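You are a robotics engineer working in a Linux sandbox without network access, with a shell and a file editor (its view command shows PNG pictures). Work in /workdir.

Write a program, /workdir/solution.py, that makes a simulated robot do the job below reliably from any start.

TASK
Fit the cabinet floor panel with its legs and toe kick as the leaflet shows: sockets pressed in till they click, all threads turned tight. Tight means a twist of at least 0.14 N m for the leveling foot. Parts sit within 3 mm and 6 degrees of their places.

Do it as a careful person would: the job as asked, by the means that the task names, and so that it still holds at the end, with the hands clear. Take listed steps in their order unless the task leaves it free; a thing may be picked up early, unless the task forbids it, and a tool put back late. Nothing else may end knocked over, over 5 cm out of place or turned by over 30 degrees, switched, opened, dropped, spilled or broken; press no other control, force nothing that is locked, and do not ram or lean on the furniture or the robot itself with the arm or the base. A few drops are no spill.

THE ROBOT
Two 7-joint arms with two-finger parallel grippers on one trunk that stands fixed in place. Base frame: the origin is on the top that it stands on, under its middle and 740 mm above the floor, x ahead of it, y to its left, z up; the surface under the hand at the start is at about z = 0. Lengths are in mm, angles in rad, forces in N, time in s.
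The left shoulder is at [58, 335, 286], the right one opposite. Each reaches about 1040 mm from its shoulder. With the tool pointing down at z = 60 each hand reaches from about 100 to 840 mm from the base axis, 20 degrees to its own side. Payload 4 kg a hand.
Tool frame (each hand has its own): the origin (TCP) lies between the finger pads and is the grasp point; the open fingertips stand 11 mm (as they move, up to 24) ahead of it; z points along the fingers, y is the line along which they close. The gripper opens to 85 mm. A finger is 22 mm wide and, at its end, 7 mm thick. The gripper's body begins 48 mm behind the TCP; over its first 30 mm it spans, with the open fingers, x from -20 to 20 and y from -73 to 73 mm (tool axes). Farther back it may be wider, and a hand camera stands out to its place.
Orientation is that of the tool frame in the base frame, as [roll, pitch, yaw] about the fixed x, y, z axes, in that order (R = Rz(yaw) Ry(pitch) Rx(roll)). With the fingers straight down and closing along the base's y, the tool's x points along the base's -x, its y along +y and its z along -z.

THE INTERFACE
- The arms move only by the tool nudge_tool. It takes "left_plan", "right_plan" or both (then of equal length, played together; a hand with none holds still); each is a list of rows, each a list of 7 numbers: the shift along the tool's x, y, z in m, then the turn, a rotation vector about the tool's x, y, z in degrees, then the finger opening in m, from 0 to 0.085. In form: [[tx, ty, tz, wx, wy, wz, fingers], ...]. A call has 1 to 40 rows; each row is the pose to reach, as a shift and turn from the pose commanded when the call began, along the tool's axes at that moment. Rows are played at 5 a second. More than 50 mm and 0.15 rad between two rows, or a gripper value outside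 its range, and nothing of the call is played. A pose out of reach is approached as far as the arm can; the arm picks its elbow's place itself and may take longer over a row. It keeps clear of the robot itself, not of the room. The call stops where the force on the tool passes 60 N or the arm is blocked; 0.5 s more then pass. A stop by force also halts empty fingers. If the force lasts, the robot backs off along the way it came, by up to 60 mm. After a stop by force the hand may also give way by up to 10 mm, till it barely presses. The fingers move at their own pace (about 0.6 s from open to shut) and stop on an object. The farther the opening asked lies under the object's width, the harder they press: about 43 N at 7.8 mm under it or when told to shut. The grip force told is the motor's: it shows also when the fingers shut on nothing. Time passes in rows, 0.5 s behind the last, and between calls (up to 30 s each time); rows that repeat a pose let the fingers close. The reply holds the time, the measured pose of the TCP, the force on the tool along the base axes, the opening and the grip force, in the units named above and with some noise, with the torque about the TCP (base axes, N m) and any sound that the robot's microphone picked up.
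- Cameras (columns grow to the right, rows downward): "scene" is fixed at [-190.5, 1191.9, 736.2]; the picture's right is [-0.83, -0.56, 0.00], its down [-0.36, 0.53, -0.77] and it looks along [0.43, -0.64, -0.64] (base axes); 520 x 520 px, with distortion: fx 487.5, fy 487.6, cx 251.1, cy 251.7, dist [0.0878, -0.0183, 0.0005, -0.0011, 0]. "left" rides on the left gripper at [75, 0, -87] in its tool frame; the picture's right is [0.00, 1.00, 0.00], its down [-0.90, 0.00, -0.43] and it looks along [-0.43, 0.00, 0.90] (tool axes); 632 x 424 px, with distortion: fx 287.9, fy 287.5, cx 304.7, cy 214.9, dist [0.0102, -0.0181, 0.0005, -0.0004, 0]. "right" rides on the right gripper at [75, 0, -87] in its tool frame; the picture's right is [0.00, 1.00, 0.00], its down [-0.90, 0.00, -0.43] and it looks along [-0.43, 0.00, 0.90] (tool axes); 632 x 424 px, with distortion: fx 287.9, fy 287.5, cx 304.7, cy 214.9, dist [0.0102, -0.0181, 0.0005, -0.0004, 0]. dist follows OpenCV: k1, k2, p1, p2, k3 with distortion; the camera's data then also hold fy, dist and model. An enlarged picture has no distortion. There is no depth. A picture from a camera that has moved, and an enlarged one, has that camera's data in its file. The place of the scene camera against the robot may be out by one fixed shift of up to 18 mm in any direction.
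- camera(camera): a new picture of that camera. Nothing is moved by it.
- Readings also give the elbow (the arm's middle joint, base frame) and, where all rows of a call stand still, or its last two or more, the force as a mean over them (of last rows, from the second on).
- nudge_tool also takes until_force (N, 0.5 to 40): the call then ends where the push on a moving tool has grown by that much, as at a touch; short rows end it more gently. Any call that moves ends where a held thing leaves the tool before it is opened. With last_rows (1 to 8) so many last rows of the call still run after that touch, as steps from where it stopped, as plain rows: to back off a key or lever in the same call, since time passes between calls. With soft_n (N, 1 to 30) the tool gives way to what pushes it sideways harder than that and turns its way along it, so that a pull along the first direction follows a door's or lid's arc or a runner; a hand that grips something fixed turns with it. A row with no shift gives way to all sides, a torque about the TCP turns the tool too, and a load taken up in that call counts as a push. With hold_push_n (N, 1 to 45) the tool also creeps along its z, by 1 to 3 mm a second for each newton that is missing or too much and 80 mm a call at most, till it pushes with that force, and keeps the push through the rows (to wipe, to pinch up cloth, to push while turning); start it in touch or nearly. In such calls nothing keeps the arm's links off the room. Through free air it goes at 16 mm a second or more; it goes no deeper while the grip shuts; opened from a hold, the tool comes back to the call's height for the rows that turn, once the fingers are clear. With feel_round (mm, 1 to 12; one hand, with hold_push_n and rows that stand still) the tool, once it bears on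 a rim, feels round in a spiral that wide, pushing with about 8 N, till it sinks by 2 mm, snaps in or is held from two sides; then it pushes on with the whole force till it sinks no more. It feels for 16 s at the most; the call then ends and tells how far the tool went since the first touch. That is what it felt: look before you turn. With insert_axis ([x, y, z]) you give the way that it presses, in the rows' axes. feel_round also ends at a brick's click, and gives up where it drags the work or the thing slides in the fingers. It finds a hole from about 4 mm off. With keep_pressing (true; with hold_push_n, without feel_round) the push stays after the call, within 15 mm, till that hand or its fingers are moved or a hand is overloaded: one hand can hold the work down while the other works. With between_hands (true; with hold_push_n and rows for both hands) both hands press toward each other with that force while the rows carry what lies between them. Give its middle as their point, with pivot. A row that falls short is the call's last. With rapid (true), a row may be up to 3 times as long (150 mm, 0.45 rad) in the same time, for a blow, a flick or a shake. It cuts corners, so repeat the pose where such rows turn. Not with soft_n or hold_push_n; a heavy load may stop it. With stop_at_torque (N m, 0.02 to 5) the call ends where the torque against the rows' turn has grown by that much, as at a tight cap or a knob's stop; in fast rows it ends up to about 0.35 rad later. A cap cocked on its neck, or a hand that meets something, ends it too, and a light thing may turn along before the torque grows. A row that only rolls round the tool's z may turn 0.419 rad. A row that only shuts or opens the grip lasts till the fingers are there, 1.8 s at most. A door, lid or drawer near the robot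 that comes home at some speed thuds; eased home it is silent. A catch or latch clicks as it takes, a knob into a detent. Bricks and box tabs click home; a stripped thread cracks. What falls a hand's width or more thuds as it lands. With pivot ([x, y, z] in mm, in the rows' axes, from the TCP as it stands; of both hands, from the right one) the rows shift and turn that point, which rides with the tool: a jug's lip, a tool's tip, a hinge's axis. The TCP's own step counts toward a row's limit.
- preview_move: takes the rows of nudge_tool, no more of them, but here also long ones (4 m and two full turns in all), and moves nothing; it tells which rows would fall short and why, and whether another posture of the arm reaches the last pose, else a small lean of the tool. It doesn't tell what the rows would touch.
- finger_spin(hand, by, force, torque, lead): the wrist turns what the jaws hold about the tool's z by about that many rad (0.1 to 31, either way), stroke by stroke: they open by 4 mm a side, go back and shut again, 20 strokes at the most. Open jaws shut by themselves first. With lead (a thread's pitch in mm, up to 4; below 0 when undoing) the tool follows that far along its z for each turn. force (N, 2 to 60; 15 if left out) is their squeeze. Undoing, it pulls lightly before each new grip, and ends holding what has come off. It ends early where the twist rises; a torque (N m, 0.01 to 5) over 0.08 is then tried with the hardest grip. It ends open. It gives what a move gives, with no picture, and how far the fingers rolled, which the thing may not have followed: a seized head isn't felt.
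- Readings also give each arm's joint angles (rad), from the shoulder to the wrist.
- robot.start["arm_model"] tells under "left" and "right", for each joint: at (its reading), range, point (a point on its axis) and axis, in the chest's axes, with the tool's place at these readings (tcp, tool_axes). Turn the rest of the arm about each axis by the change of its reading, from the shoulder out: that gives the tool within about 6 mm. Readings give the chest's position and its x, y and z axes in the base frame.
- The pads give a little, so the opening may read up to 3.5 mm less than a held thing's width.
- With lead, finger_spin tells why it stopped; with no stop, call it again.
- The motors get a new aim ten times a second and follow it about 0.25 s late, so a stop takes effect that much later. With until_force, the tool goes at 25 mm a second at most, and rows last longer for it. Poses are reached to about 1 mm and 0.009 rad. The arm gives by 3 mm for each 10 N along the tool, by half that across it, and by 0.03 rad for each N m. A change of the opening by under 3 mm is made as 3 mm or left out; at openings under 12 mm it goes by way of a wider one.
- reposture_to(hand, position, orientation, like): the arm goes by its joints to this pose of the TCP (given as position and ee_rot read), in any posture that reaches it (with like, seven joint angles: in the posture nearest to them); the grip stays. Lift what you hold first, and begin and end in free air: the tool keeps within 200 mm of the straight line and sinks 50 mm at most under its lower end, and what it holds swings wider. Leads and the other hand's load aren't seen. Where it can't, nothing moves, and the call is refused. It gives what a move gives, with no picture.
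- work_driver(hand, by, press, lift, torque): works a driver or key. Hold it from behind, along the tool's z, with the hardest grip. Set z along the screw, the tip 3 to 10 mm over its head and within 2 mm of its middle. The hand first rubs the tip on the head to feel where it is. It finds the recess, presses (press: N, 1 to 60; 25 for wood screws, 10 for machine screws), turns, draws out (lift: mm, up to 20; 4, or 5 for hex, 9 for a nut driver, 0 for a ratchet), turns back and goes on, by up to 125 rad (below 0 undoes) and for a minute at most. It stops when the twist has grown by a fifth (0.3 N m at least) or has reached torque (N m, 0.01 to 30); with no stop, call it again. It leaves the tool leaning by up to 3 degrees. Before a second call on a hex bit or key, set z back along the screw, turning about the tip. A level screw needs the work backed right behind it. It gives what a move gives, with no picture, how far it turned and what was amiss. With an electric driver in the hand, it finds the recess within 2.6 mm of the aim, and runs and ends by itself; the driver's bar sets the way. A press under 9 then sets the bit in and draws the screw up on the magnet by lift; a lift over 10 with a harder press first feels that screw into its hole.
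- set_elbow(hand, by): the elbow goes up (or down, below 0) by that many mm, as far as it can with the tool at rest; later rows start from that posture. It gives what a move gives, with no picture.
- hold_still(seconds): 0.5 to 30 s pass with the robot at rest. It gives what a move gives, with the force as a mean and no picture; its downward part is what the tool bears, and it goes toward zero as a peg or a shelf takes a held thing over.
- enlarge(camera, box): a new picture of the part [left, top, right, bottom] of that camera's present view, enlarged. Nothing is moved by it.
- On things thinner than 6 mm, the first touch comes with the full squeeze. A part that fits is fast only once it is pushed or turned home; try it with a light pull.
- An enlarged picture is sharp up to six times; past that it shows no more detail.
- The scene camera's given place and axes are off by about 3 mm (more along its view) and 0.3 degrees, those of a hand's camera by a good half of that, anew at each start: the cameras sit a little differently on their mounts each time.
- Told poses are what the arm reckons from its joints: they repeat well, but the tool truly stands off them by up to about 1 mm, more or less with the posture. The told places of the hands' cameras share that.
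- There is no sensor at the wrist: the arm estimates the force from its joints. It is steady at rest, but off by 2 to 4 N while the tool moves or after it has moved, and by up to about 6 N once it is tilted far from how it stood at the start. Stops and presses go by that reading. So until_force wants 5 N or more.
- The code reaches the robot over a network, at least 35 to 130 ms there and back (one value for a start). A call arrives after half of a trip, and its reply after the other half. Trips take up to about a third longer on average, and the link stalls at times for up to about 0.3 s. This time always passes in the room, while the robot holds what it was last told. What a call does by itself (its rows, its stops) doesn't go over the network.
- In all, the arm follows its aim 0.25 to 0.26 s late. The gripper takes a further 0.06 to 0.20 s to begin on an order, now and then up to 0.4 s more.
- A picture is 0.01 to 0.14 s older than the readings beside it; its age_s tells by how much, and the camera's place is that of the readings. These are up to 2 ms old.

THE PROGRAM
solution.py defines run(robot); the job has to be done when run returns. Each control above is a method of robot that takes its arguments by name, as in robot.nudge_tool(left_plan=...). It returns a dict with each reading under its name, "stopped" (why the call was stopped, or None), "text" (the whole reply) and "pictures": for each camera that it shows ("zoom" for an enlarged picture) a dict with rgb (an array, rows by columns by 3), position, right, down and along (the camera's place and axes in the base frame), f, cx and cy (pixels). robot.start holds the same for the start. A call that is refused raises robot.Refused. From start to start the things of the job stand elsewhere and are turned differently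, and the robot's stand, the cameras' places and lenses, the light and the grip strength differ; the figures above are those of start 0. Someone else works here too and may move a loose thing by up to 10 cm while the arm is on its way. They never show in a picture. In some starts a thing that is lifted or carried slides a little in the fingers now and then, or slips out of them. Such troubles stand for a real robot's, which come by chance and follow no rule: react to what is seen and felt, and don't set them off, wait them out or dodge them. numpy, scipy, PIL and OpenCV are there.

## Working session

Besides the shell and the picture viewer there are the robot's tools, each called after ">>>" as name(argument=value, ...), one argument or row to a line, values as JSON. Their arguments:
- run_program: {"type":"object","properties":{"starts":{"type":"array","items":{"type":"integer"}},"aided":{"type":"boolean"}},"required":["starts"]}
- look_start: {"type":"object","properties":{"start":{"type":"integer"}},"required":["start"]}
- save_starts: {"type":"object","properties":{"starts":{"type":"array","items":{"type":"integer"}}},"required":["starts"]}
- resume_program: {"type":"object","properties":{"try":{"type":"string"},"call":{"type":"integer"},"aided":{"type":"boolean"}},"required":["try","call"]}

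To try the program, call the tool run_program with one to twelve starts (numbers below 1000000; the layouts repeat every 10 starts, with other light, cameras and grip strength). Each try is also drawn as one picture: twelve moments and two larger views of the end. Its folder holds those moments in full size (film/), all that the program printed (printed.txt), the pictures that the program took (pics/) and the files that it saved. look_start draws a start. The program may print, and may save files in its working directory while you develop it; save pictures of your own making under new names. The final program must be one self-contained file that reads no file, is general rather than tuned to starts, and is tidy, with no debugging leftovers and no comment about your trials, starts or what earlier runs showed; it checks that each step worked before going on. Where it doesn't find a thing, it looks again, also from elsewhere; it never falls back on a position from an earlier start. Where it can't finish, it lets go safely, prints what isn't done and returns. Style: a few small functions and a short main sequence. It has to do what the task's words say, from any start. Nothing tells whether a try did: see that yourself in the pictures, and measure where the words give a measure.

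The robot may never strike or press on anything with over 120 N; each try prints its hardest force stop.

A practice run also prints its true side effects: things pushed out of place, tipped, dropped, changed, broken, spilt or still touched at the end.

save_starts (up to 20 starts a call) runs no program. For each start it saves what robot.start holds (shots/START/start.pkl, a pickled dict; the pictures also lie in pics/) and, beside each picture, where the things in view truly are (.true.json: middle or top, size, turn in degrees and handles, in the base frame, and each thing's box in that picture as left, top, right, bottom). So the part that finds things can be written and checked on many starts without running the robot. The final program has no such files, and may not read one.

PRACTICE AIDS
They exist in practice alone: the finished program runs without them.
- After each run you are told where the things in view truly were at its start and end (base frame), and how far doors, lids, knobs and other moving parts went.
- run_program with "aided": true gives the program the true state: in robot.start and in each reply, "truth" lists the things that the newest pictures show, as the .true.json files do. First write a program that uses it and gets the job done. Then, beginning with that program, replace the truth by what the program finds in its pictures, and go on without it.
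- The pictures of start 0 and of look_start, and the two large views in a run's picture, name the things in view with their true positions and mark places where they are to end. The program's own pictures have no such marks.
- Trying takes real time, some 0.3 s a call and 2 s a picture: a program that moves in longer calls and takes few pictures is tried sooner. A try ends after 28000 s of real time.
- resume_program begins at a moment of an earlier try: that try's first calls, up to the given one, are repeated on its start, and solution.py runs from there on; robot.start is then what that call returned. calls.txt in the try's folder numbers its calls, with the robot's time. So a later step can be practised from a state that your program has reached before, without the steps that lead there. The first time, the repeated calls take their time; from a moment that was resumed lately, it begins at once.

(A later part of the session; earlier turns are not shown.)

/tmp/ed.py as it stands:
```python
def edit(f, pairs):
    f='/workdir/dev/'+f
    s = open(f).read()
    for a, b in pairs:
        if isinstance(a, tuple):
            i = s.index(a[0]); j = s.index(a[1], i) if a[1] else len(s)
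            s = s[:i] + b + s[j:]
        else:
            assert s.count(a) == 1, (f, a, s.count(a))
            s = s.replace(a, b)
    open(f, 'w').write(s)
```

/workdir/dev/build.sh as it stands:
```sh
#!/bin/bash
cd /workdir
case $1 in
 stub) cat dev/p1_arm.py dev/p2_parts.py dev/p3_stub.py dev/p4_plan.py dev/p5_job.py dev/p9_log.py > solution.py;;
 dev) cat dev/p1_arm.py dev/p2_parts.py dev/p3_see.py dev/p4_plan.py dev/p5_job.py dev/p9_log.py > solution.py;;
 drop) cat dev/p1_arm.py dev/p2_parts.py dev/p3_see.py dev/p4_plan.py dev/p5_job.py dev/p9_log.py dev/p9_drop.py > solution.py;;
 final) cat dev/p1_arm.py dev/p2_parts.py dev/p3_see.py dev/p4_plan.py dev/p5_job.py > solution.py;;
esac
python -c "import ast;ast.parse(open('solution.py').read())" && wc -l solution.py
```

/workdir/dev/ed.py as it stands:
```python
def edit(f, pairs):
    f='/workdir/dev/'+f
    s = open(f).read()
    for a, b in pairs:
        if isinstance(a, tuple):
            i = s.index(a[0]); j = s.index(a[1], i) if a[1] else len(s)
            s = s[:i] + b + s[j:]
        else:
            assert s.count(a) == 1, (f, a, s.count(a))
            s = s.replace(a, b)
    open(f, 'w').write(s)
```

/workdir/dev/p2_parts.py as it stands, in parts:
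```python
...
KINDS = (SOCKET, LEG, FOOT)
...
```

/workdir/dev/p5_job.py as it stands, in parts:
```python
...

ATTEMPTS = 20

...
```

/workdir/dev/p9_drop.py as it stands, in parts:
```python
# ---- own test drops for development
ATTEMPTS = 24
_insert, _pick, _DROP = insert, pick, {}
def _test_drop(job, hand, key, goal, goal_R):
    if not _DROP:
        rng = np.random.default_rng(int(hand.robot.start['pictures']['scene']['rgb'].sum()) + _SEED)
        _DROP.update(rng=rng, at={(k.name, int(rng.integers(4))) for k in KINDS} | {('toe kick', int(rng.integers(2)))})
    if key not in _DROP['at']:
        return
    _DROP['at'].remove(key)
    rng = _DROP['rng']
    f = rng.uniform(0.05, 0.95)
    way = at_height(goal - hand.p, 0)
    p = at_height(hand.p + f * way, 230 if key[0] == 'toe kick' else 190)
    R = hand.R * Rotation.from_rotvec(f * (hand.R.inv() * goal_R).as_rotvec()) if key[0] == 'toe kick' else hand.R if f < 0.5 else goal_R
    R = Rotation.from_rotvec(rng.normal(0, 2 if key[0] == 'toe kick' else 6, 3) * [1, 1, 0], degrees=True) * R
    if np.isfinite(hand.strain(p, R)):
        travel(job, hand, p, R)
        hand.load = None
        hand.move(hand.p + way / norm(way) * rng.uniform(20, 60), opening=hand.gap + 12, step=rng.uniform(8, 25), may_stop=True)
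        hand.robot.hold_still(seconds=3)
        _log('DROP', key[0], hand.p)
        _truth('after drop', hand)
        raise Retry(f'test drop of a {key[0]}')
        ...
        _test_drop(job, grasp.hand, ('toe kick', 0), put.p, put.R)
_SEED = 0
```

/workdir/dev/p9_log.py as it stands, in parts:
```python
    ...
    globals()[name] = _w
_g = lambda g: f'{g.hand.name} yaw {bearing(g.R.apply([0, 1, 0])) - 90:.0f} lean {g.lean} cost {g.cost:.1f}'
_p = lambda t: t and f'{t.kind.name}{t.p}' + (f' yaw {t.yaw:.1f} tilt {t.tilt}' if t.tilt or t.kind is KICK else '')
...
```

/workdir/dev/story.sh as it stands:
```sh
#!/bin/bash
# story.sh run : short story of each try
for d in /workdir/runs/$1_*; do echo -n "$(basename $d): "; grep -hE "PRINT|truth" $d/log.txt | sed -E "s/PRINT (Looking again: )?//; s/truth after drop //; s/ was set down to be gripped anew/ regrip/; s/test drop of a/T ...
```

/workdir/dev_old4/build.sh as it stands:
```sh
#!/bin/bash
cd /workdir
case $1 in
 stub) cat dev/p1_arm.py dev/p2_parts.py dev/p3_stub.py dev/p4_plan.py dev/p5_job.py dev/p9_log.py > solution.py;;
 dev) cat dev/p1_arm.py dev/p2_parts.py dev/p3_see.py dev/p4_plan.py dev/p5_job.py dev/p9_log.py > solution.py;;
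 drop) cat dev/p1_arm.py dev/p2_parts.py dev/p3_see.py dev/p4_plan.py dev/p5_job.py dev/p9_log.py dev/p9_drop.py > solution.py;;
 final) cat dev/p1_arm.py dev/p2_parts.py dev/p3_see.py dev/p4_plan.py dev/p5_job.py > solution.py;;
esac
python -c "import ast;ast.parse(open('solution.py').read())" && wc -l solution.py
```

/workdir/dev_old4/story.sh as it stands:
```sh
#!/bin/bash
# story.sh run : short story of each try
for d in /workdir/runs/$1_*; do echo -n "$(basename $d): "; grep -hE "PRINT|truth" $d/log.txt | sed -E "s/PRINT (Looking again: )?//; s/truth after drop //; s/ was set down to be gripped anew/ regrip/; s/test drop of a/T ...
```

```bash
cd /workdir/dev; python - <<'EOF'
from ed import edit
edit('p9_drop.py',[
("at={(k.name, int(rng.integers(4))) for k in KINDS} | {('toe kick', int(rng.integers(2)))})","at=_AT(rng))"),
("_SEED = 0\n","""_SEED = 1
_AT = lambda rng: {('leg', 1), ('leg', 2), ('leg', 3), ('toe kick', 0)}
_next_step = next_step
def next_step(job):
    return not job.kick_fitted and _next_step(job)
"""),
("ATTEMPTS = 24","ATTEMPTS = 20"),
("    f = rng.uniform(0.05, 0.95)\n","    f = rng.uniform(0.05, 0.95) if key[0] == 'toe kick' else rng.uniform(0.35, 0.95)\n"),
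])
edit('p9_log.py',[("lean {g.lean} cost","lean {g.lean} w{g.width:.0f} cost")])
EOF
./build.sh drop
```

```text
1247 solution.py
```

>>> run_program(
  starts=[30,31,32,33,34,45,36,37,48,39],
  aided=true,
)

```text
start 30: the program ran to its end; ended at 4656 s after 1357 calls; force stops 0; side effects: none; picture: runs/028_start30/film.png
truly, at the start (base frame, mm): cabinet floor panel middle [256.0, 536.0, 10.0], turned -88.0 degrees; cabinet leg middle [394.0, 165.0, 47.0], turned -41.0 degrees; cabinet leg middle [424.0, 575.0, 47.0], turned 86.0 degrees; cabinet leg middle [340.0, 286.0, 47.0], turned -98.0 degrees; cabinet leg middle [254.0, 306.0, 47.0], turned 91.0 degrees; toe kick middle [300.0, 749.0, 52.0], turned 0.0 degrees; leg socket middle [40.0, 790.0, 21.0], turned -139.0 degrees; leveling foot middle [52.0, 605.0, 16.0], turned 13.0 degrees; leg socket middle [229.0, 904.0, 21.0], turned 117.0 degrees; leveling foot middle [426.0, 247.0, 16.0], turned -131.0 degrees; leg socket middle [328.0, 919.0, 21.0], turned -34.0 degrees; leveling foot middle [218.0, 210.0, 16.0], turned 117.0 degrees; leg socket middle [543.0, 790.0, 21.0], turned -108.0 degrees; leveling foot middle [531.0, 202.0, 16.0], turned -32.0 degrees; leaflet middle [554.0, 520.0, 133.0], turned -90.0 degrees; wall tile middle [405.0, 67.0, 5.0], turned -89.0 degrees
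truly, at the end (base frame, mm): cabinet floor panel middle [255.0, 536.0, 10.0], turned -88.0 degrees; cabinet leg middle [328.0, 644.0, 72.0], turned 34.0 degrees; cabinet leg middle [158.0, 750.0, 48.0], turned 139.0 degrees; cabinet leg middle [186.0, 640.0, 72.0], turned 94.0 degrees; cabinet leg middle [192.0, 430.0, 72.0], turned 121.0 degrees; toe kick middle [300.0, 749.0, 52.0], turned 0.0 degrees; leg socket middle [328.0, 643.0, 29.0], turned -168.0 degrees; leveling foot middle [52.0, 605.0, 16.0], turned 13.0 degrees; leg socket middle [186.0, 639.0, 29.0], turned 105.0 degrees; leveling foot middle [426.0, 246.0, 16.0], turned -131.0 degrees; leg socket middle [334.0, 434.0, 29.0], turned -80.0 degrees; leveling foot middle [218.0, 210.0, 16.0], turned 117.0 degrees; leg socket middle [192.0, 430.0, 29.0], turned 147.0 degrees; leveling foot middle [531.0, 202.0, 16.0], turned -32.0 degrees
Giving up: a leg is nowhere to be seen.
Not done: 1 x leg to fit, 4 x foot to fit, the toe kick to fit, 4 x foot to tighten.

start 31: the program ran to its end; ended at 2141 s after 793 calls; force stops 0; side effects: none; picture: runs/028_start31/film.png
truly, at the start (base frame, mm): cabinet floor panel middle [342.0, 93.0, 10.0], turned -92.0 degrees; cabinet leg middle [125.0, 48.0, 47.0], turned -108.0 degrees; cabinet leg middle [382.0, -270.0, 47.0], turned -125.0 degrees; cabinet leg middle [210.0, -259.0, 47.0], turned 54.0 degrees; cabinet leg middle [564.0, -250.0, 47.0], turned 47.0 degrees; toe kick middle [350.0, 299.0, 52.0], turned 0.0 degrees; leg socket middle [569.0, 337.0, 21.0], turned -106.0 degrees; leveling foot middle [126.0, -186.0, 16.0], turned -57.0 degrees; leg socket middle [170.0, 432.0, 21.0], turned -172.0 degrees;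 leveling foot middle [113.0, -50.0, 16.0], turned 137.0 degrees; leg socket middle [456.0, 446.0, 21.0], turned -55.0 degrees; leveling foot middle [444.0, -147.0, 16.0], turned -63.0 degrees; leg socket middle [283.0, 470.0, 21.0], turned 112.0 degrees; leveling foot middle [301.0, -180.0, 16.0], turned -136.0 degrees; bumper tin middle [425.0, 585.0, 10.0], turned -90.0 degrees; wax carton middle [357.0, 585.0, 9.0], turned -88.0 degrees
truly, at the end (base frame, mm): cabinet floor panel middle [342.0, 92.0, 10.0], turned -92.0 degrees; cabinet leg middle [125.0, 48.0, 47.0], turned -108.0 degrees; cabinet leg middle [414.0, -15.0, 72.0], turned -97.0 degrees; cabinet leg middle [210.0, -259.0, 47.0], turned 54.0 degrees; cabinet leg middle [449.0, 30.0, 35.0], turned 88.0 degrees; toe kick middle [349.0, 299.0, 52.0], turned -1.0 degrees; leg socket middle [272.0, -10.0, 29.0], turned -155.0 degrees; leveling foot middle [126.0, -186.0, 16.0], turned -57.0 degrees; leg socket middle [280.0, 200.0, 29.0], turned 83.0 degrees; leveling foot middle [113.0, -50.0, 16.0], turned 137.0 degrees; leg socket middle [422.0, 195.0, 29.0], turned -131.0 degrees; leveling foot middle [444.0, -147.0, 16.0], turned -63.0 degrees; leg socket middle [414.0, -15.0, 29.0], turned 37.0 degrees; leveling foot middle [301.0, -180.0, 16.0], turned -136.0 degrees; teal box middle [140.0, 800.0, 2.0], turned -90.0 degrees; teal box right side middle [140.0, 679.0, 2.0], turned to 0.0 degrees (shut 90.0, open 0.0)
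truly, parts that move: teal box right side turns from 90 (shut) to 0 (open) degrees: 0 at the start, 0 to 0 on the way, 0 at the end; teal box lid turns from 90 (shut) to 0 (open) degrees: 0 at the start, 0 to 0 on the way, 0 at the end; teal box back wall turns from 90 (shut) to 0 (open) degrees: -0 at the start, -0 to -0 on the way, -0 at the end
Not done: 3 x leg to fit, 4 x foot to fit, the toe kick to fit, 4 x foot to tighten.

start 32: the program ran to its end; ended at 1098 s after 486 calls; force stops 0; side effects: none; picture: runs/028_start32/film.png
truly, at the start (base frame, mm): cabinet floor panel middle [317.0, -6.0, 10.0], turned -91.0 degrees; cabinet leg middle [339.0, -395.0, 47.0], turned 149.0 degrees; cabinet leg middle [148.0, -111.0, 47.0], turned -30.0 degrees; cabinet leg middle [471.0, 27.0, 47.0], turned 9.0 degrees; cabinet leg middle [211.0, -223.0, 47.0], turned 140.0 degrees; toe kick middle [350.0, 199.0, 52.0], turned 0.0 degrees; leg socket middle [176.0, 344.0, 21.0], turned 140.0 degrees; leveling foot middle [191.0, -335.0, 16.0], turned -164.0 degrees; leg socket middle [381.0, 296.0, 21.0], turned -25.0 degrees; leveling foot middle [324.0, -263.0, 16.0], turned -81.0 degrees; leg socket middle [481.0, 290.0, 21.0], turned -155.0 degrees; leveling foot middle [457.0, -276.0, 16.0], turned -111.0 degrees; leg socket middle [420.0, 385.0, 21.0], turned -105.0 degrees; leveling foot middle [418.0, -376.0, 16.0], turned -161.0 degrees; bumper tin middle [425.0, 485.0, 10.0], turned -90.0 degrees; wax carton middle [357.0, 485.0, 9.0], turned -88.0 degrees
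truly, at the end (base frame, mm): cabinet floor panel middle [317.0, -6.0, 10.0], turned -91.0 degrees; cabinet leg middle [391.0, -113.0, 72.0], turned -166.0 degrees; cabinet leg middle [249.0, -110.0, 72.0], turned -16.0 degrees; cabinet leg middle [254.0, 101.0, 72.0], turned 6.0 degrees; cabinet leg middle [395.0, 97.0, 72.0], turned 168.0 degrees; toe kick middle [266.0, 80.0, 57.0], turned -42.0 degrees; leg socket middle [391.0, -113.0, 29.0], turned -174.0 degrees; leveling foot middle [191.0, -335.0, 16.0], turned -164.0 degrees; leveling foot middle [324.0, -263.0, 16.0], turned -81.0 degrees; leg socket middle [249.0, -110.0, 29.0], turned -168.0 degrees; leveling foot middle [457.0, -276.0, 16.0], turned -111.0 degrees; leg socket middle [395.0, 97.0, 29.0], turned 165.0 degrees; leveling foot middle [418.0, -376.0, 16.0], turned -161.0 degrees; teal box middle [140.0, 700.0, 2.0], turned -90.0 degrees; teal box left side middle [140.0, 821.0, 2.0], turned to 0.0 degrees (shut 90.0, open 0.0); teal box front wall middle [29.0, 700.0, 2.0], turned to -0.0 degrees (shut 90.0, open 0.0)
truly, parts that move: teal box left side turns from 90 (shut) to 0 (open) degrees: 0 at the start, 0 to 0 on the way, 0 at the end; teal box right lid wing turns from 90 (shut) to 0 (open) degrees: 0 at the start, 0 to 0 on the way, 0 at the end; teal box left lid wing turns from 90 (shut) to 0 (open) degrees: 0 at the start, 0 to 0 on the way, 0 at the end; teal box left back ear turns from 90 (shut) to 0 (open) degrees: 0 at the start, 0 to 0 on the way, 0 at the end; teal box lid turns from 90 (shut) to 0 (open) degrees: 0 at the start, 0 to 0 on the way, 0 at the end; teal box front wall turns from 90 (shut) to 0 (open) degrees: -0 at the start, -0 to -0 on the way, -0 at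 the end; teal box back wall turns from 90 (shut) to 0 (open) degrees: -0 at the start, -0 to -0 on the way, -0 at the end; teal box lid flap turns from 90 (shut) to 0 (open) degrees: 0 at the start, 0 to 0 on the way, 0 at the end
Giving up: the toe kick is nowhere to be seen.
Not done: 4 x foot to fit, the toe kick to fit, 4 x foot to tighten.

start 33: the program ran to its end; ended at 1881 s after 832 calls; force stops 0; side effects: none; picture: runs/028_start33/film.png
truly, at the start (base frame, mm): cabinet floor panel middle [364.0, -22.0, 10.0], turned -89.0 degrees; cabinet leg middle [453.0, -227.0, 47.0], turned 119.0 degrees; cabinet leg middle [371.0, -223.0, 47.0], turned -89.0 degrees; cabinet leg middle [541.0, -335.0, 47.0], turned -61.0 degrees; cabinet leg middle [202.0, -213.0, 47.0], turned -81.0 degrees; toe kick middle [350.0, 199.0, 52.0], turned 0.0 degrees; leg socket middle [280.0, 283.0, 21.0], turned 103.0 degrees; leveling foot middle [156.0, 10.0, 16.0], turned -127.0 degrees; leg socket middle [387.0, 312.0, 21.0], turned -177.0 degrees; leveling foot middle [268.0, -271.0, 16.0], turned -94.0 degrees; leg socket middle [168.0, 335.0, 21.0], turned -147.0 degrees; leveling foot middle [314.0, -348.0, 16.0], turned 84.0 degrees; leg socket middle [572.0, 312.0, 21.0], turned -94.0 degrees; leveling foot middle [390.0, -349.0, 16.0], turned -103.0 degrees; leaflet middle [604.0, -30.0, 133.0], turned -90.0 degrees; wall tile middle [455.0, -483.0, 5.0], turned -89.0 degrees
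truly, at the end (base frame, mm): cabinet floor panel middle [364.0, -22.0, 10.0], turned -89.0 degrees; cabinet leg middle [441.0, -126.0, 75.0], turned -113.0 degrees; cabinet leg middle [296.0, 82.0, 72.0], turned -44.0 degrees; cabinet leg middle [438.0, 85.0, 72.0], turned 93.0 degrees; cabinet leg middle [300.0, -128.0, 72.0], turned 134.0 degrees; toe kick middle [265.0, 5.0, 49.0], turned -40.0 degrees; leg socket middle [296.0, 82.0, 29.0], turned 28.0 degrees; leveling foot middle [140.0, 10.0, 21.0], turned -169.0 degrees; leg socket middle [438.0, 85.0, 29.0], turned 122.0 degrees; leveling foot middle [268.0, -271.0, 16.0], turned -94.0 degrees; leg socket middle [442.0, -125.0, 29.0], turned -72.0 degrees; leveling foot middle [314.0, -348.0, 16.0], turned 84.0 degrees; leg socket middle [300.0, -128.0, 29.0], turned -106.0 degrees; leveling foot middle [390.0, -349.0, 16.0], turned -103.0 degrees; teal box middle [140.0, 700.0, 2.0], turned -90.0 degrees; teal box left side middle [140.0, 821.0, 2.0], turned to 0.0 degrees (shut 90.0, open 0.0)
truly, parts that move: teal box left side turns from 90 (shut) to 0 (open) degrees: 0 at the start, 0 to 0 on the way, 0 at the end; teal box front wall turns from 90 (shut) to 0 (open) degrees: -0 at the start, -0 to -0 on the way, -0 at the end; teal box back wall turns from 90 (shut) to 0 (open) degrees: -0 at the start, -0 to -0 on the way, -0 at the end; teal box right lid wing turns from 90 (shut) to 0 (open) degrees: 0 at the start, 0 to 0 on the way, 0 at the end; teal box left lid wing turns from 90 (shut) to 0 (open) degrees: 0 at the start, 0 to 0 on the way, 0 at the end; teal box right side turns from 90 (shut) to 0 (open) degrees: 0 at the start, 0 to 0 on the way, 0 at the end; teal box left back ear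 turns from 90 (shut) to 0 (open) degrees: 0 at the start, 0 to 0 on the way, 0 at the end; teal box lid turns from 90 (shut) to 0 (open) degrees: 0 at the start, 0 to 0 on the way, 0 at the end
Not done: 4 x foot to fit, the toe kick to fit, 4 x foot to tighten.

start 34: the program ran to its end; ended at 1902 s after 831 calls; force stops 0; side effects: none; picture: runs/028_start34/film.png
truly, at the start (base frame, mm): cabinet floor panel middle [355.0, -42.0, 10.0], turned -83.0 degrees; cabinet leg middle [105.0, -179.0, 47.0], turned 24.0 degrees; cabinet leg middle [478.0, -369.0, 47.0], turned 155.0 degrees; cabinet leg middle [180.0, -160.0, 47.0], turned 149.0 degrees; cabinet leg middle [156.0, -276.0, 47.0], turned 10.0 degrees; toe kick middle [350.0, 199.0, 52.0], turned 0.0 degrees; leg socket middle [355.0, 360.0, 21.0], turned -14.0 degrees; leveling foot middle [222.0, -280.0, 16.0], turned -19.0 degrees; leg socket middle [113.0, 194.0, 21.0], turned -170.0 degrees; leveling foot middle [402.0, -303.0, 16.0], turned 93.0 degrees; leg socket middle [432.0, 279.0, 21.0], turned 5.0 degrees; leveling foot middle [325.0, -290.0, 16.0], turned 119.0 degrees; leg socket middle [458.0, 360.0, 21.0], turned 87.0 degrees; leveling foot middle [328.0, -381.0, 16.0], turned 110.0 degrees; leaflet middle [604.0, -30.0, 133.0], turned -90.0 degrees; bumper tin middle [425.0, 485.0, 10.0], turned -90.0 degrees
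truly, at the end (base frame, mm): cabinet floor panel middle [352.0, -41.0, 10.0], turned -84.0 degrees; cabinet leg middle [298.0, -152.0, 72.0], turned -133.0 degrees; cabinet leg middle [439.0, -137.0, 72.0], turned -133.0 degrees; cabinet leg middle [416.0, 72.0, 72.0], turned -130.0 degrees; cabinet leg middle [274.0, 56.0, 72.0], turned -154.0 degrees; toe kick middle [246.0, -23.0, 49.0], turned -33.0 degrees; leg socket middle [275.0, 56.0, 29.0], turned -59.0 degrees; leveling foot middle [222.0, -280.0, 16.0], turned -19.0 degrees; leg socket middle [439.0, -137.0, 29.0], turned 50.0 degrees; leveling foot middle [378.0, -387.0, 28.0], turned -140.0 degrees; leg socket middle [298.0, -152.0, 29.0], turned -12.0 degrees; leveling foot middle [325.0, -290.0, 16.0], turned 119.0 degrees; leg socket middle [416.0, 72.0, 29.0], turned -19.0 degrees; leveling foot middle [328.0, -381.0, 16.0], turned 109.0 degrees; teal box middle [140.0, 700.0, 2.0], turned -90.0 degrees; teal box left side middle [140.0, 821.0, 2.0], turned to 0.0 degrees (shut 90.0, open 0.0)
truly, parts that move: teal box back wall turns from 90 (shut) to 0 (open) degrees: -0 at the start, -0 to -0 on the way, -0 at the end; teal box right side turns from 90 (shut) to 0 (open) degrees: 0 at the start, 0 to 0 on the way, 0 at the end; teal box front wall turns from 90 (shut) to 0 (open) degrees: -0 at the start, -0 to -0 on the way, -0 at the end; teal box right lid wing turns from 90 (shut) to 0 (open) degrees: 0 at the start, 0 to 0 on the way, 0 at the end; teal box lid turns from 90 (shut) to 0 (open) degrees: 0 at the start, 0 to 0 on the way, 0 at the end; teal box left lid wing turns from 90 (shut) to 0 (open) degrees: 0 at the start, 0 to 0 on the way, 0 at the end; teal box left side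 turns from 90 (shut) to 0 (open) degrees: 0 at the start, 0 to 0 on the way, 0 at the end; teal box right back ear turns from 90 (shut) to 0 (open) degrees: 0 at the start, 0 to 0 on the way, 0 at the end
Not done: 4 x foot to fit, the toe kick to fit, 4 x foot to tighten.

start 45: the program ran to its end; ended at 1211 s after 526 calls; force stops 0; side effects: none; picture: runs/028_start45/film.png
truly, at the start (base frame, mm): cabinet floor panel middle [339.0, -61.0, 10.0], turned -90.0 degrees; cabinet leg middle [337.0, -308.0, 47.0], turned -17.0 degrees; cabinet leg middle [261.0, -305.0, 47.0], turned -103.0 degrees; cabinet leg middle [202.0, -374.0, 47.0], turned 72.0 degrees; cabinet leg middle [434.0, -253.0, 47.0], turned 136.0 degrees; toe kick middle [350.0, 199.0, 52.0], turned 0.0 degrees; leg socket middle [177.0, 322.0, 21.0], turned 149.0 degrees; leveling foot middle [155.0, -151.0, 16.0], turned 107.0 degrees; leg socket middle [145.0, -18.0, 21.0], turned 25.0 degrees; leveling foot middle [367.0, -376.0, 16.0], turned 105.0 degrees; leg socket middle [334.0, 338.0, 21.0], turned 150.0 degrees; leveling foot middle [65.0, -160.0, 16.0], turned -153.0 degrees; leg socket middle [542.0, 308.0, 21.0], turned 165.0 degrees; leveling foot middle [530.0, -335.0, 16.0], turned -56.0 degrees; leaflet middle [604.0, -30.0, 133.0], turned -90.0 degrees; wall tile middle [455.0, -483.0, 5.0], turned -89.0 degrees
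truly, at the end (base frame, mm): cabinet floor panel middle [338.0, -62.0, 10.0], turned -90.0 degrees; cabinet leg middle [414.0, 43.0, 72.0], turned -84.0 degrees; cabinet leg middle [414.0, -168.0, 72.0], turned -34.0 degrees; cabinet leg middle [273.0, -167.0, 72.0], turned 132.0 degrees; cabinet leg middle [270.0, 42.0, 72.0], turned 178.0 degrees; toe kick middle [333.0, 67.0, 74.0], turned -54.0 degrees; leg socket middle [414.0, -167.0, 29.0], turned -152.0 degrees; leveling foot middle [155.0, -151.0, 16.0], turned 107.0 degrees; leg socket middle [272.0, -167.0, 29.0], turned 25.0 degrees; leveling foot middle [366.0, -389.0, 16.0], turned 113.0 degrees; leg socket middle [414.0, 43.0, 29.0], turned 111.0 degrees; leveling foot middle [65.0, -160.0, 16.0], turned -153.0 degrees; leg socket middle [272.0, 43.0, 29.0], turned 150.0 degrees; leveling foot middle [530.0, -335.0, 16.0], turned -56.0 degrees; teal box middle [140.0, 700.0, 2.0], turned -90.0 degrees; teal box left side middle [140.0, 821.0, 2.0], turned to 0.0 degrees (shut 90.0, open 0.0)
truly, parts that move: teal box left side turns from 90 (shut) to 0 (open) degrees: 0 at the start, 0 to 0 on the way, 0 at the end; teal box right lid wing turns from 90 (shut) to 0 (open) degrees: 0 at the start, 0 to 0 on the way, 0 at the end; teal box left back ear turns from 90 (shut) to 0 (open) degrees: 0 at the start, 0 to 0 on the way, 0 at the end; teal box left lid wing turns from 90 (shut) to 0 (open) degrees: 0 at the start, 0 to 0 on the way, 0 at the end; teal box front wall turns from 90 (shut) to 0 (open) degrees: -0 at the start, -0 to -0 on the way, -0 at the end; teal box back wall turns from 90 (shut) to 0 (open) degrees: -0 at the start, -0 to -0 on the way, -0 at the end; teal box lid turns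 from 90 (shut) to 0 (open) degrees: 0 at the start, 0 to 0 on the way, 0 at the end
Giving up: the toe kick is out of reach.
Not done: 4 x foot to fit, the toe kick to fit, 4 x foot to tighten.

start 36: the program ran to its end; ended at 777 s after 358 calls; force stops 0; side effects: none; picture: runs/028_start36/film.png
truly, at the start (base frame, mm): cabinet floor panel middle [333.0, 199.0, 10.0], turned -91.0 degrees; cabinet leg middle [127.0, 192.0, 47.0], turned 7.0 degrees; cabinet leg middle [430.0, -32.0, 47.0], turned 51.0 degrees; cabinet leg middle [244.0, 2.0, 47.0], turned 29.0 degrees; cabinet leg middle [328.0, -39.0, 47.0], turned 95.0 degrees; toe kick middle [350.0, 399.0, 52.0], turned 0.0 degrees; leg socket middle [278.0, 516.0, 21.0], turned 178.0 degrees; leveling foot middle [103.0, -162.0, 16.0], turned -63.0 degrees; leg socket middle [401.0, 594.0, 21.0], turned 7.0 degrees; leveling foot middle [249.0, -139.0, 16.0], turned 161.0 degrees; leg socket middle [397.0, 479.0, 21.0], turned -180.0 degrees; leveling foot middle [108.0, 14.0, 16.0], turned -23.0 degrees; leg socket middle [504.0, 534.0, 21.0], turned -116.0 degrees; leveling foot middle [592.0, -103.0, 16.0], turned 28.0 degrees; wax carton middle [357.0, 685.0, 9.0], turned -88.0 degrees; bumper tin middle [425.0, 685.0, 10.0], turned -90.0 degrees
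truly, at the end (base frame, mm): cabinet floor panel middle [333.0, 199.0, 10.0], turned -91.0 degrees; cabinet leg middle [182.0, 343.0, 16.0], turned 11.0 degrees; cabinet leg middle [412.0, 302.0, 72.0], turned 107.0 degrees; cabinet leg middle [407.0, 92.0, 72.0], turned 58.0 degrees; cabinet leg middle [265.0, 96.0, 72.0], turned -88.0 degrees; toe kick middle [350.0, 399.0, 52.0], turned 0.0 degrees; leg socket middle [407.0, 92.0, 29.0], turned 103.0 degrees; leveling foot middle [103.0, -162.0, 16.0], turned -63.0 degrees; leg socket middle [265.0, 96.0, 29.0], turned -103.0 degrees; leveling foot middle [249.0, -139.0, 16.0], turned 161.0 degrees; leg socket middle [412.0, 302.0, 29.0], turned 15.0 degrees; leveling foot middle [108.0, 14.0, 16.0], turned -23.0 degrees; leg socket middle [270.0, 306.0, 29.0], turned -71.0 degrees; leveling foot middle [592.0, -103.0, 16.0], turned 28.0 degrees; teal box right side middle [140.0, 779.0, 2.0], turned to 0.0 degrees (shut 90.0, open 0.0); teal box right front ear middle [28.0, 779.0, 2.0], turned to -0.0 degrees (shut 90.0, open 0.0)
truly, parts that move: teal box right side turns from 90 (shut) to 0 (open) degrees: 0 at the start, 0 to 0 on the way, 0 at the end; teal box right lid wing turns from 90 (shut) to 0 (open) degrees: 0 at the start, 0 to 0 on the way, 0 at the end; teal box lid turns from 90 (shut) to 0 (open) degrees: 0 at the start, 0 to 0 on the way, 0 at the end; teal box right front ear turns from 90 (shut) to 0 (open) degrees: -0 at the start, -0 to -0 on the way, -0 at the end; teal box right back ear turns from 90 (shut) to 0 (open) degrees: 0 at the start, 0 to 0 on the way, 0 at the end
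Giving up: a leg is out of reach.
Not done: 1 x leg to fit, 4 x foot to fit, the toe kick to fit, 4 x foot to tighten.

start 37: the program ran to its end; ended at 1298 s after 581 calls; force stops 0; side effects: none; picture: runs/028_start37/film.png
truly, at the start (base frame, mm): cabinet floor panel middle [320.0, 167.0, 10.0], turned -89.0 degrees; cabinet leg middle [104.0, -35.0, 47.0], turned 143.0 degrees; cabinet leg middle [189.0, -29.0, 47.0], turned 3.0 degrees; cabinet leg middle [152.0, 98.0, 47.0], turned 8.0 degrees; cabinet leg middle [469.0, -136.0, 47.0], turned 96.0 degrees; toe kick middle [350.0, 399.0, 52.0], turned 0.0 degrees; leg socket middle [252.0, 492.0, 21.0], turned 24.0 degrees; leveling foot middle [37.0, -109.0, 16.0], turned 52.0 degrees; leg socket middle [102.0, 514.0, 21.0], turned 50.0 degrees; leveling foot middle [229.0, -97.0, 16.0], turned 61.0 degrees; leg socket middle [316.0, 580.0, 21.0], turned 175.0 degrees; leveling foot middle [400.0, -82.0, 16.0], turned 66.0 degrees; leg socket middle [580.0, 446.0, 21.0], turned 9.0 degrees; leveling foot middle [566.0, -118.0, 16.0], turned -63.0 degrees; bumper tin middle [425.0, 685.0, 10.0], turned -90.0 degrees; leaflet middle [604.0, 170.0, 133.0], turned -90.0 degrees
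truly, at the end (base frame, mm): cabinet floor panel middle [320.0, 167.0, 10.0], turned -89.0 degrees; cabinet leg middle [252.0, 271.0, 72.0], turned -81.0 degrees; cabinet leg middle [397.0, 64.0, 72.0], turned 86.0 degrees; cabinet leg middle [395.0, 273.0, 72.0], turned 68.0 degrees; cabinet leg middle [255.0, 61.0, 72.0], turned 127.0 degrees; toe kick middle [240.0, 166.0, 65.0], turned -89.0 degrees; leg socket middle [394.0, 273.0, 29.0], turned -69.0 degrees; leveling foot middle [37.0, -109.0, 16.0], turned 52.0 degrees; leg socket middle [252.0, 271.0, 29.0], turned -54.0 degrees; leveling foot middle [219.0, -174.0, 16.0], turned 39.0 degrees; leg socket middle [255.0, 62.0, 29.0], turned 71.0 degrees; leveling foot middle [400.0, -82.0, 16.0], turned 66.0 degrees; leg socket middle [397.0, 63.0, 29.0], turned -154.0 degrees; leveling foot middle [566.0, -118.0, 16.0], turned -63.0 degrees; teal box right side middle [140.0, 779.0, 2.0], turned to 0.0 degrees (shut 90.0, open 0.0); hinge pack middle [215.0, 685.0, 11.0], turned -87.0 degrees
truly, parts that move: teal box right side turns from 90 (shut) to 0 (open) degrees: 0 at the start, 0 to 0 on the way, 0 at the end; teal box right front ear turns from 90 (shut) to 0 (open) degrees: -0 at the start, -0 to -0 on the way, -0 at the end; teal box right lid wing turns from 90 (shut) to 0 (open) degrees: 0 at the start, 0 to 0 on the way, 0 at the end; teal box lid turns from 90 (shut) to 0 (open) degrees: 0 at the start, 0 to 0 on the way, 0 at the end
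Not done: 4 x foot to fit, 4 x foot to tighten.

start 48: the program ran to its end; ended at 1083 s after 501 calls; force stops 0; side effects: none; picture: runs/028_start48/film.png
truly, at the start (base frame, mm): cabinet floor panel middle [308.0, 377.0, 10.0], turned -93.0 degrees; cabinet leg middle [254.0, 163.0, 47.0], turned 150.0 degrees; cabinet leg middle [403.0, 17.0, 47.0], turned 15.0 degrees; cabinet leg middle [570.0, 117.0, 47.0], turned 17.0 degrees; cabinet leg middle [596.0, 47.0, 47.0], turned 26.0 degrees; toe kick middle [335.0, 584.0, 46.0], turned 180.0 degrees; leg socket middle [139.0, 682.0, 21.0], turned 5.0 degrees; leveling foot middle [499.0, 99.0, 16.0], turned 84.0 degrees; leg socket middle [229.0, 697.0, 21.0], turned 121.0 degrees; leveling foot middle [19.0, 174.0, 16.0], turned -71.0 degrees; leg socket middle [411.0, 779.0, 21.0], turned -121.0 degrees; leveling foot middle [190.0, 50.0, 16.0], turned -58.0 degrees; leg socket middle [548.0, 740.0, 21.0], turned -174.0 degrees; leveling foot middle [400.0, 156.0, 16.0], turned -136.0 degrees; wall tile middle [455.0, -83.0, 5.0], turned -89.0 degrees; wall tile middle [375.0, -83.0, 5.0], turned -88.0 degrees
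truly, at the end (base frame, mm): cabinet floor panel middle [309.0, 376.0, 10.0], turned -93.0 degrees; cabinet leg middle [248.0, 483.0, 72.0], turned 8.0 degrees; cabinet leg middle [379.0, 267.0, 72.0], turned 45.0 degrees; cabinet leg middle [238.0, 274.0, 72.0], turned 93.0 degrees; cabinet leg middle [390.0, 477.0, 72.0], turned 45.0 degrees; toe kick middle [229.0, 378.0, 65.0], turned -93.0 degrees; leg socket middle [238.0, 274.0, 29.0], turned -102.0 degrees; leg socket middle [248.0, 484.0, 29.0], turned 46.0 degrees; leveling foot middle [19.0, 174.0, 16.0], turned -71.0 degrees; leg socket middle [379.0, 267.0, 29.0], turned 179.0 degrees; leveling foot middle [190.0, 50.0, 16.0], turned -58.0 degrees; leg socket middle [390.0, 477.0, 29.0], turned 168.0 degrees; leveling foot middle [400.0, 156.0, 16.0], turned -136.0 degrees; hinge pack middle [215.0, 885.0, 11.0], turned -87.0 degrees; pin carton middle [290.0, 885.0, 10.0], turned -94.0 degrees; teal box right side middle [140.0, 979.0, 2.0], turned to 0.0 degrees (shut 90.0, open 0.0)
truly, parts that move: teal box right side turns from 90 (shut) to 0 (open) degrees: 0 at the start, 0 to 0 on the way, 0 at the end
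Not done: 4 x foot to fit, 4 x foot to tighten.

start 39: the program ran to its end; ended at 1402 s after 588 calls; force stops 0; side effects: none; picture: runs/028_start39/film.png
truly, at the start (base frame, mm): cabinet floor panel middle [364.0, -23.0, 10.0], turned -93.0 degrees; cabinet leg middle [130.0, -223.0, 47.0], turned -62.0 degrees; cabinet leg middle [399.0, -274.0, 47.0], turned 82.0 degrees; cabinet leg middle [93.0, -83.0, 47.0], turned 90.0 degrees; cabinet leg middle [450.0, -226.0, 47.0], turned -3.0 degrees; toe kick middle [350.0, 199.0, 52.0], turned 0.0 degrees; leg socket middle [152.0, 357.0, 21.0], turned -82.0 degrees; leveling foot middle [218.0, -229.0, 16.0], turned 10.0 degrees; leg socket middle [143.0, 237.0, 21.0], turned 95.0 degrees; leveling foot middle [331.0, -268.0, 16.0], turned -141.0 degrees; leg socket middle [418.0, 303.0, 21.0], turned 41.0 degrees; leveling foot middle [273.0, -374.0, 16.0], turned 92.0 degrees; leg socket middle [601.0, 270.0, 21.0], turned 64.0 degrees; leveling foot middle [617.0, -311.0, 16.0], turned 111.0 degrees; leaflet middle [604.0, -30.0, 133.0], turned -90.0 degrees; bumper tin middle [425.0, 485.0, 10.0], turned -90.0 degrees
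truly, at the end (base frame, mm): cabinet floor panel middle [364.0, -21.0, 10.0], turned -94.0 degrees; cabinet leg middle [447.0, 79.0, 72.0], turned -176.0 degrees; cabinet leg middle [433.0, -131.0, 72.0], turned 95.0 degrees; cabinet leg middle [292.0, -122.0, 72.0], turned 36.0 degrees; cabinet leg middle [305.0, 88.0, 72.0], turned 160.0 degrees; toe kick middle [285.0, -16.0, 65.0], turned 87.0 degrees; leg socket middle [447.0, 79.0, 29.0], turned 142.0 degrees; leveling foot middle [218.0, -229.0, 16.0], turned 10.0 degrees; leg socket middle [433.0, -131.0, 29.0], turned 168.0 degrees; leveling foot middle [331.0, -268.0, 16.0], turned -141.0 degrees; leg socket middle [305.0, 88.0, 29.0], turned -19.0 degrees; leveling foot middle [273.0, -374.0, 16.0], turned 92.0 degrees; leg socket middle [292.0, -122.0, 29.0], turned -43.0 degrees; leveling foot middle [617.0, -311.0, 16.0], turned 111.0 degrees; teal box middle [140.0, 700.0, 2.0], turned -90.0 degrees; teal box left side middle [140.0, 821.0, 2.0], turned to 0.0 degrees (shut 90.0, open 0.0)
truly, parts that move: teal box left side turns from 90 (shut) to 0 (open) degrees: 0 at the start, 0 to 0 on the way, 0 at the end; teal box right lid wing turns from 90 (shut) to 0 (open) degrees: 0 at the start, 0 to 0 on the way, 0 at the end; teal box left lid wing turns from 90 (shut) to 0 (open) degrees: 0 at the start, 0 to 0 on the way, 0 at the end; teal box front wall turns from 90 (shut) to 0 (open) degrees: -0 at the start, -0 to -0 on the way, -0 at the end; teal box left back ear turns from 90 (shut) to 0 (open) degrees: 0 at the start, 0 to 0 on the way, 0 at the end; teal box back wall turns from 90 (shut) to 0 (open) degrees: -0 at the start, -0 to -0 on the way, -0 at the end; teal box left front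 ear turns from 90 (shut) to 0 (open) degrees: -0 at the start, -0 to -0 on the way, -0 at the end; teal box lid turns from 90 (shut) to 0 (open) degrees: 0 at the start, 0 to 0 on the way, 0 at the end
Not done: 4 x foot to fit, 4 x foot to tighten.
```

```bash
cd /workdir; dev/story.sh 028 1300
```

```text
028_start30: [230] [(leg, [428, 311, 16], 90)] [230] TD leg. [350] leg regrip. [446] leg regrip. [553] leg regrip. [660] [(leg, [430, 487, 16], 90)] [660] TD leg. [768] leg regrip. [872] leg regrip. [958] SLIP. [1400] the right arm found no way. [1840] the right arm found no way. [2345] the right arm found no way. [3227] leg moved?. [3735] leg moved?. [4648] Giving up: a leg is nowhere to be seen. [4656] Not done: 1 x leg to fit, 4 x foot to fit, the toe kick to fit, 4 x foot to tighten. 

028_start31: [193] SLIP. [282] SLIP. [412] socket regrip. [532] socket regrip. [748] [(leg, [440, 36, 35], 90)] [748] TD leg. [836] the fingers met something on the way to a leg. [927] the fingers met something on the way to a leg. [1018] the fingers met something on the way to a leg. [1110] the fingers met something on the way to a leg. [1202] the fingers met something on the way to a leg. [1294] the fingers met something on the way to a leg. [1385] the fingers met something on the way to a leg. [1478] the fingers met something on the way to a leg. [1570] the fingers met something on the way to a leg. [1662] the fingers met something on the way to a leg. [1755] the fingers met something on the way to a leg. [1850] the fingers met something on the way to a leg. [1944] the fingers met something on the way to a leg. [2037] the fingers met something on the way to a leg. [2130] the fingers met something on the way to a leg. [2140] Not done: 3 x leg to fit, 4 x foot to fit, the toe kick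 to fit, 4 x foot to tighten. 

028_start32: [180] the fingers did not shut on a socket. [376] [(leg, [282, 25, 35], 90)] [376] TD leg. [483] leg regrip. [597] [] [597] TD leg. [710] [(leg, [328, -12, 35], 90)] [710] TD leg. [833] leg regrip. [958] [(kick, [266, 80, 57], 18)] [958] TD toe kick. [1088] Giving up: the toe kick is nowhere to be seen. [1098] Not done: 4 x foot to fit, the toe kick to fit, 4 x foot to tighten. 

028_start33: [291] [(leg, [483, -267, 16], 90)] [291] TD leg. [382] SLIP. [500] leg regrip. [612] leg regrip. [719] [(leg, [138, -166, 16], 90)] [719] TD leg. [818] the left arm found no way. [915] the left arm found no way. [1040] leg regrip. [1151] [(leg, [453, -280, 16], 90)] [1151] TD leg. [1252] leg regrip. [1370] [(leg, [441, -126, 75], 173), (kick, [265, 5, 49], 90), (foot, [140, 10, 21], 67)] [1370] TD toe kick. [1438] the fingers did not shut on a toe kick. [1493] the fingers did not shut on a toe kick. [1547] the fingers did not shut on a toe kick. [1601] the fingers did not shut on a toe kick. [1655] the fingers did not shut on a toe kick. [1709] the fingers did not shut on a toe kick. [1763] the fingers did not shut on a toe kick. [1817] the fingers did not shut on a toe kick. [1872] the fingers did not shut on a toe kick. [1881] Not done: 4 x foot to fit, the toe kick to fit, 4 x foot to tighten. 

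028_start34: [112] SLIP. [350] [(leg, [159, -171, 16], 90)] [350] TD leg. [448] the left arm found no way. [572] leg regrip. [685] [(leg, [481, -250, 16], 90), (foot, [378, -387, 28], 135)] [685] TD leg. [821] leg regrip. [969] [(leg, [170, -20, 16], 90), (foot, [378, -387, 28], 135)] [969] TD leg. [1084] the right arm found no way. [1201] leg regrip. [1311] [(kick, [246, -23, 49], 90), (foot, [378, -387, 28], 135)] [1311] TD toe kick. [1381] the fingers did not shut on a toe kick. [1438] the fingers did not shut on a toe kick. [1495] the fingers did not shut on a toe kick. [1551] the fingers did not shut on a toe kick. [1608] the fingers did not shut on a toe kick. [1664] the fingers did not shut on a toe kick. [1721] the fingers did not shut on a toe kick. [1778] the fingers did not shut on a toe kick. [1835] the fingers did not shut on a toe kick. [1892] the fingers did not shut on a toe kick. [1902] Not done: 4 x foot to fit, the toe kick to fit, 4 x foot to tighten. 

028_start36: [259] [(leg, [337, 72, 35], 90)] [259] TD leg. [364] leg regrip. [475] leg regrip. [579] [] [579] TD leg. [699] [(leg, [182, 343, 16], 90)] [699] TD leg. [761] Giving up: a leg is out of reach. [778] Not done: 1 x leg to fit, 4 x foot to fit, the toe kick to fit, 4 x foot to tighten. 

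028_start37: [270] [(leg, [287, -81, 16], 90)] [270] TD leg. [367] leg regrip. [474] leg regrip. [580] [(leg, [220, -121, 16], 90)] [580] TD leg. [708] leg regrip. [815] leg regrip. [912] [(leg, [165, -28, 16], 90)] [912] TD leg. [1033] leg regrip. [1155] [(kick, [254, 222, 46], 35)] [1155] TD toe kick. [1217] the left arm was stopped on its way. [1298] Not done: 4 x foot to fit, 4 x foot to tighten. 

028_start39: [305] [(leg, [310, -44, 35], 90)] [305] TD leg. [416] leg regrip. [531] [(leg, [134, -153, 16], 90)] [531] TD leg. [628] leg regrip. [739] leg regrip. [860] [(leg, [112, -99, 16], 90)] [860] TD leg. [958] the left arm found no way. [1061] leg regrip. [1178] leg regrip. [1313] [(kick, [390, 252, 22], 138)] [1313] TD toe kick. [1402] Not done: 4 x foot to fit, 4 x foot to tighten. 

028_start45: [278] [(leg, [341, -52, 35], 90)] [278] TD leg. [374] leg regrip. [487] leg regrip. [596] [(leg, [346, -309, 16], 90)] [596] TD leg. [705] leg regrip. [832] [(leg, [264, -12, 35], 90)] [832] TD leg. [934] leg regrip. [1034] leg regrip. [1154] [(kick, [333, 67, 74], 35)] [1154] TD toe kick. [1202] Giving up: the toe kick is out of reach. [1211] Not done: 4 x foot to fit, the toe kick to fit, 4 x foot to tighten. 

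028_start48: [257] [(leg, [236, 404, 35], 90)] [257] TD leg. [362] leg regrip. [474] [] [474] TD leg. [587] [(leg, [461, 260, 16], 90)] [587] TD leg. [688] leg regrip. [779] the fingers did not shut on a leg. [883] leg regrip. [994] [] [994] TD toe kick. [1083] Not done: 4 x foot to fit, 4 x foot to tighten. 
```

```bash
cd /workdir; grep -E "plan_part|examine" runs/028_start31/log.txt | awk -F'[][]' '$2>740 && $2<930' | cut -c1-200; awk '$1>822 && $1<840' runs/028_start31/moves.txt | sed -E 's/ +/ /g' | cut -c1-130; echo; grep -E "plan_part|examine|guess" runs/028_start30/log.txt | awk -F'[][]' '$2>870 && $2<1130' | cut -c1-250; echo;  grep -E "plan_part|examine" runs/028_start36/log.txt | tail -1; grep -h "w49" runs/028_*/log.txt | wc -l;  for d in runs/028_*; do grep -E "plan_part|PRINT" $d/log.txt | grep -A1 w49 | grep PRINT | cut -d' ' -f5-12; done | sort | uniq -c
```

```text
[813] examine d093 0.82 leg[438.5  35.9  -0. ] yaw 2.0 tilt 90
[813] plan_part leg[438.5  35.9  -0. ] yaw 2.0 tilt 90 left yaw -268 lean 0 w49 cost 29.3 -> None [ 171.  -131.8   30. ] left yaw 15 lean 0 w32 cost 49.1
[904] examine d105 0.82 leg[437.6  34.8  -0. ] yaw 0.5 tilt 90
[904] plan_part leg[437.6  34.8  -0. ] yaw 0.5 tilt 90 left yaw -270 lean 0 w49 cost 31.7 -> None [ 171.  -131.8   30. ] left yaw 15 lean 0 w32 cost 49.4
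 830.3 l jump<go_round<travel<pick<pick p[440.4 35.6 203.8] F[-0.2 0.6 1.4] Tz -0.05 gap 55.6 0.0 q[ 0.6 0.5 -0. 1.5 0. 1.1 0.9] [
 831.2 l move<pick<pick<fit_part p[440.4 35.6 203.8] F[-0.2 0.6 1.4] Tz -0.04 gap 65.6 0.1 q[ 0.6 0.5 -0. 1.5 0. 1.1 0.9] []
 832.9 l move<pick<pick<fit_part p[440.7 36.2 94.9] F[-1. 1.2 3.4] Tz -0.05 gap 65.6 0.1 q[ 0.6 0.6 -0. 1.7 0. 0.8 0.8] []
 835.5 l move<feel_down<pick<pick p[441.1 34.6 66.8] F[-1.3 0.3 6. ] Tz -0.1 gap 56.0 0.0 q[ 0.6 0.7 -0. 1.7 0. 0.7 0.9] ['stopped
 836.3 l move<ease_off<let_go<free_hands p[440.1 36.4 65. ] F[-0.4 0.4 1.5] Tz -0.07 gap 64.8 0.0 q[ 0.6 0.7 -0. 1.7 0. 0.7 0.9] [
 837.3 l move<let_go<free_hands<run p[440.1 36.4 65. ] F[-0.5 0.5 1.5] Tz -0.08 gap 80.8 0.0 q[ 0.6 0.7 -0. 1.7 0. 0.7 0.9] []
 838.2 l move<let_go<free_hands<run p[440.3 36.2 125.5] F[-1.4 1.1 -0.3] Tz -0.07 gap 80.8 0.0 q[ 0.6 0.6 -0.1 1.7 0. 0.9 0.9] []
 839.2 l move<go_round<park<travel p[439.7 35.7 200.7] F[-2.1 0.7 0. ] Tz -0.08 gap 80.8 0.1 q[ 0.6 0.5 -0.1 1.6 0. 1.1 0.9] []

[918] guess_parts d112 0.85 leg[ 31.7 796.6  -0. ], 0.56 leg[ 204.8 -509.5   -0. ] yaw 0.0 tilt 90, 0.54 leg[ 364.5 -204.8    0. ] yaw 267.5 tilt 90, 0.54 leg[587.1 293.5  -0. ] yaw 168.0 tilt 90, 0.53 leg[ 713.9 -815.3   -0. ] yaw -0.5 tilt 90, 0.53
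[940] examine d114 0.90 leg[ 31.8 795.2  -0. ]
[940] plan_part leg[ 31.8 795.2  -0. ] left yaw -90 lean 0 w32 cost 0.0 -> 3 [334.4 433.9 100. ] left yaw -165 lean 0 w32 cost 0.0
[997] guess_parts d124 0.57 leg[ 204.4 -506.7   -0. ] yaw 8.0 tilt 90, 0.55 leg[ 364.7 -204.9    0. ] yaw 269.0 tilt 90, 0.54 leg[ 714.1 -815.9   -0. ] yaw -0.5 tilt 90, 0.53 leg[586.7 293.3  -0. ] yaw 168.0 tilt 90, 0.52 leg[ 364.5 -472.5   -0. ] ya
[1021] examine d126 0.52 leg[ 197.4 -509.3   -0. ] yaw 4.0 tilt 90
[1041] examine d128 0.52 leg[ 360.8 -206.     0. ] yaw 267.5 tilt 90
[1041] examine d128 0.00 leg[ 714.1 -815.9   -0. ]
[1063] examine d130 0.25 leg[610.9 266.5  -0. ] yaw 93.0 tilt 90
[1084] examine d132 0.52 leg[ 360.8 -474.9   -0. ] yaw 93.5 tilt 90
[1104] examine d134 0.47 leg[ 196.5 -172.4    0. ] yaw 174.5 tilt 90
[1104] examine d134 0.00 leg[ 66.5 302.   -0. ]
[1125] examine d136 0.44 leg[ 360.7 -294.6   -0. ] yaw 93.5 tilt 90

[761] examine d093 0.82 leg[182.  342.7  -0. ] yaw 101.0 tilt 90
18
      3 a leg was set down to be gripped
     15 the fingers met something on the way to
```

```bash
cd /workdir; ls runs/028_start31 | grep -E "pick|examine" | sed -n 20,32p | tr '\n' ' '; ls runs/028_start30 | grep -E "examine" | sed -n 12,20p | tr '\n' ' '; ls runs/028_start36 | tail -12 | tr '\n' ' '
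```

```text
d058_examine.pkl d059_pick.pkl d060_pick.pkl d069_examine.pkl d070_examine.pkl d071_examine.pkl d072_examine.pkl d073_pick.pkl d074_pick.pkl d076_pick.pkl d077_pick.pkl d079_pick.pkl d080_pick.pkl d090_examine.pkl d101_examine.pkl d102_examine.pkl d113_examine.pkl d114_examine.pkl d125_examine.pkl d126_examine.pkl d127_examine.pkl d128_examine.pkl d089_sweep.pkl d090_sweep.pkl d091_sweep.pkl d092_examine.pkl d093_examine.pkl film film.png log.txt moves.txt pics printed.txt solution.py 
```

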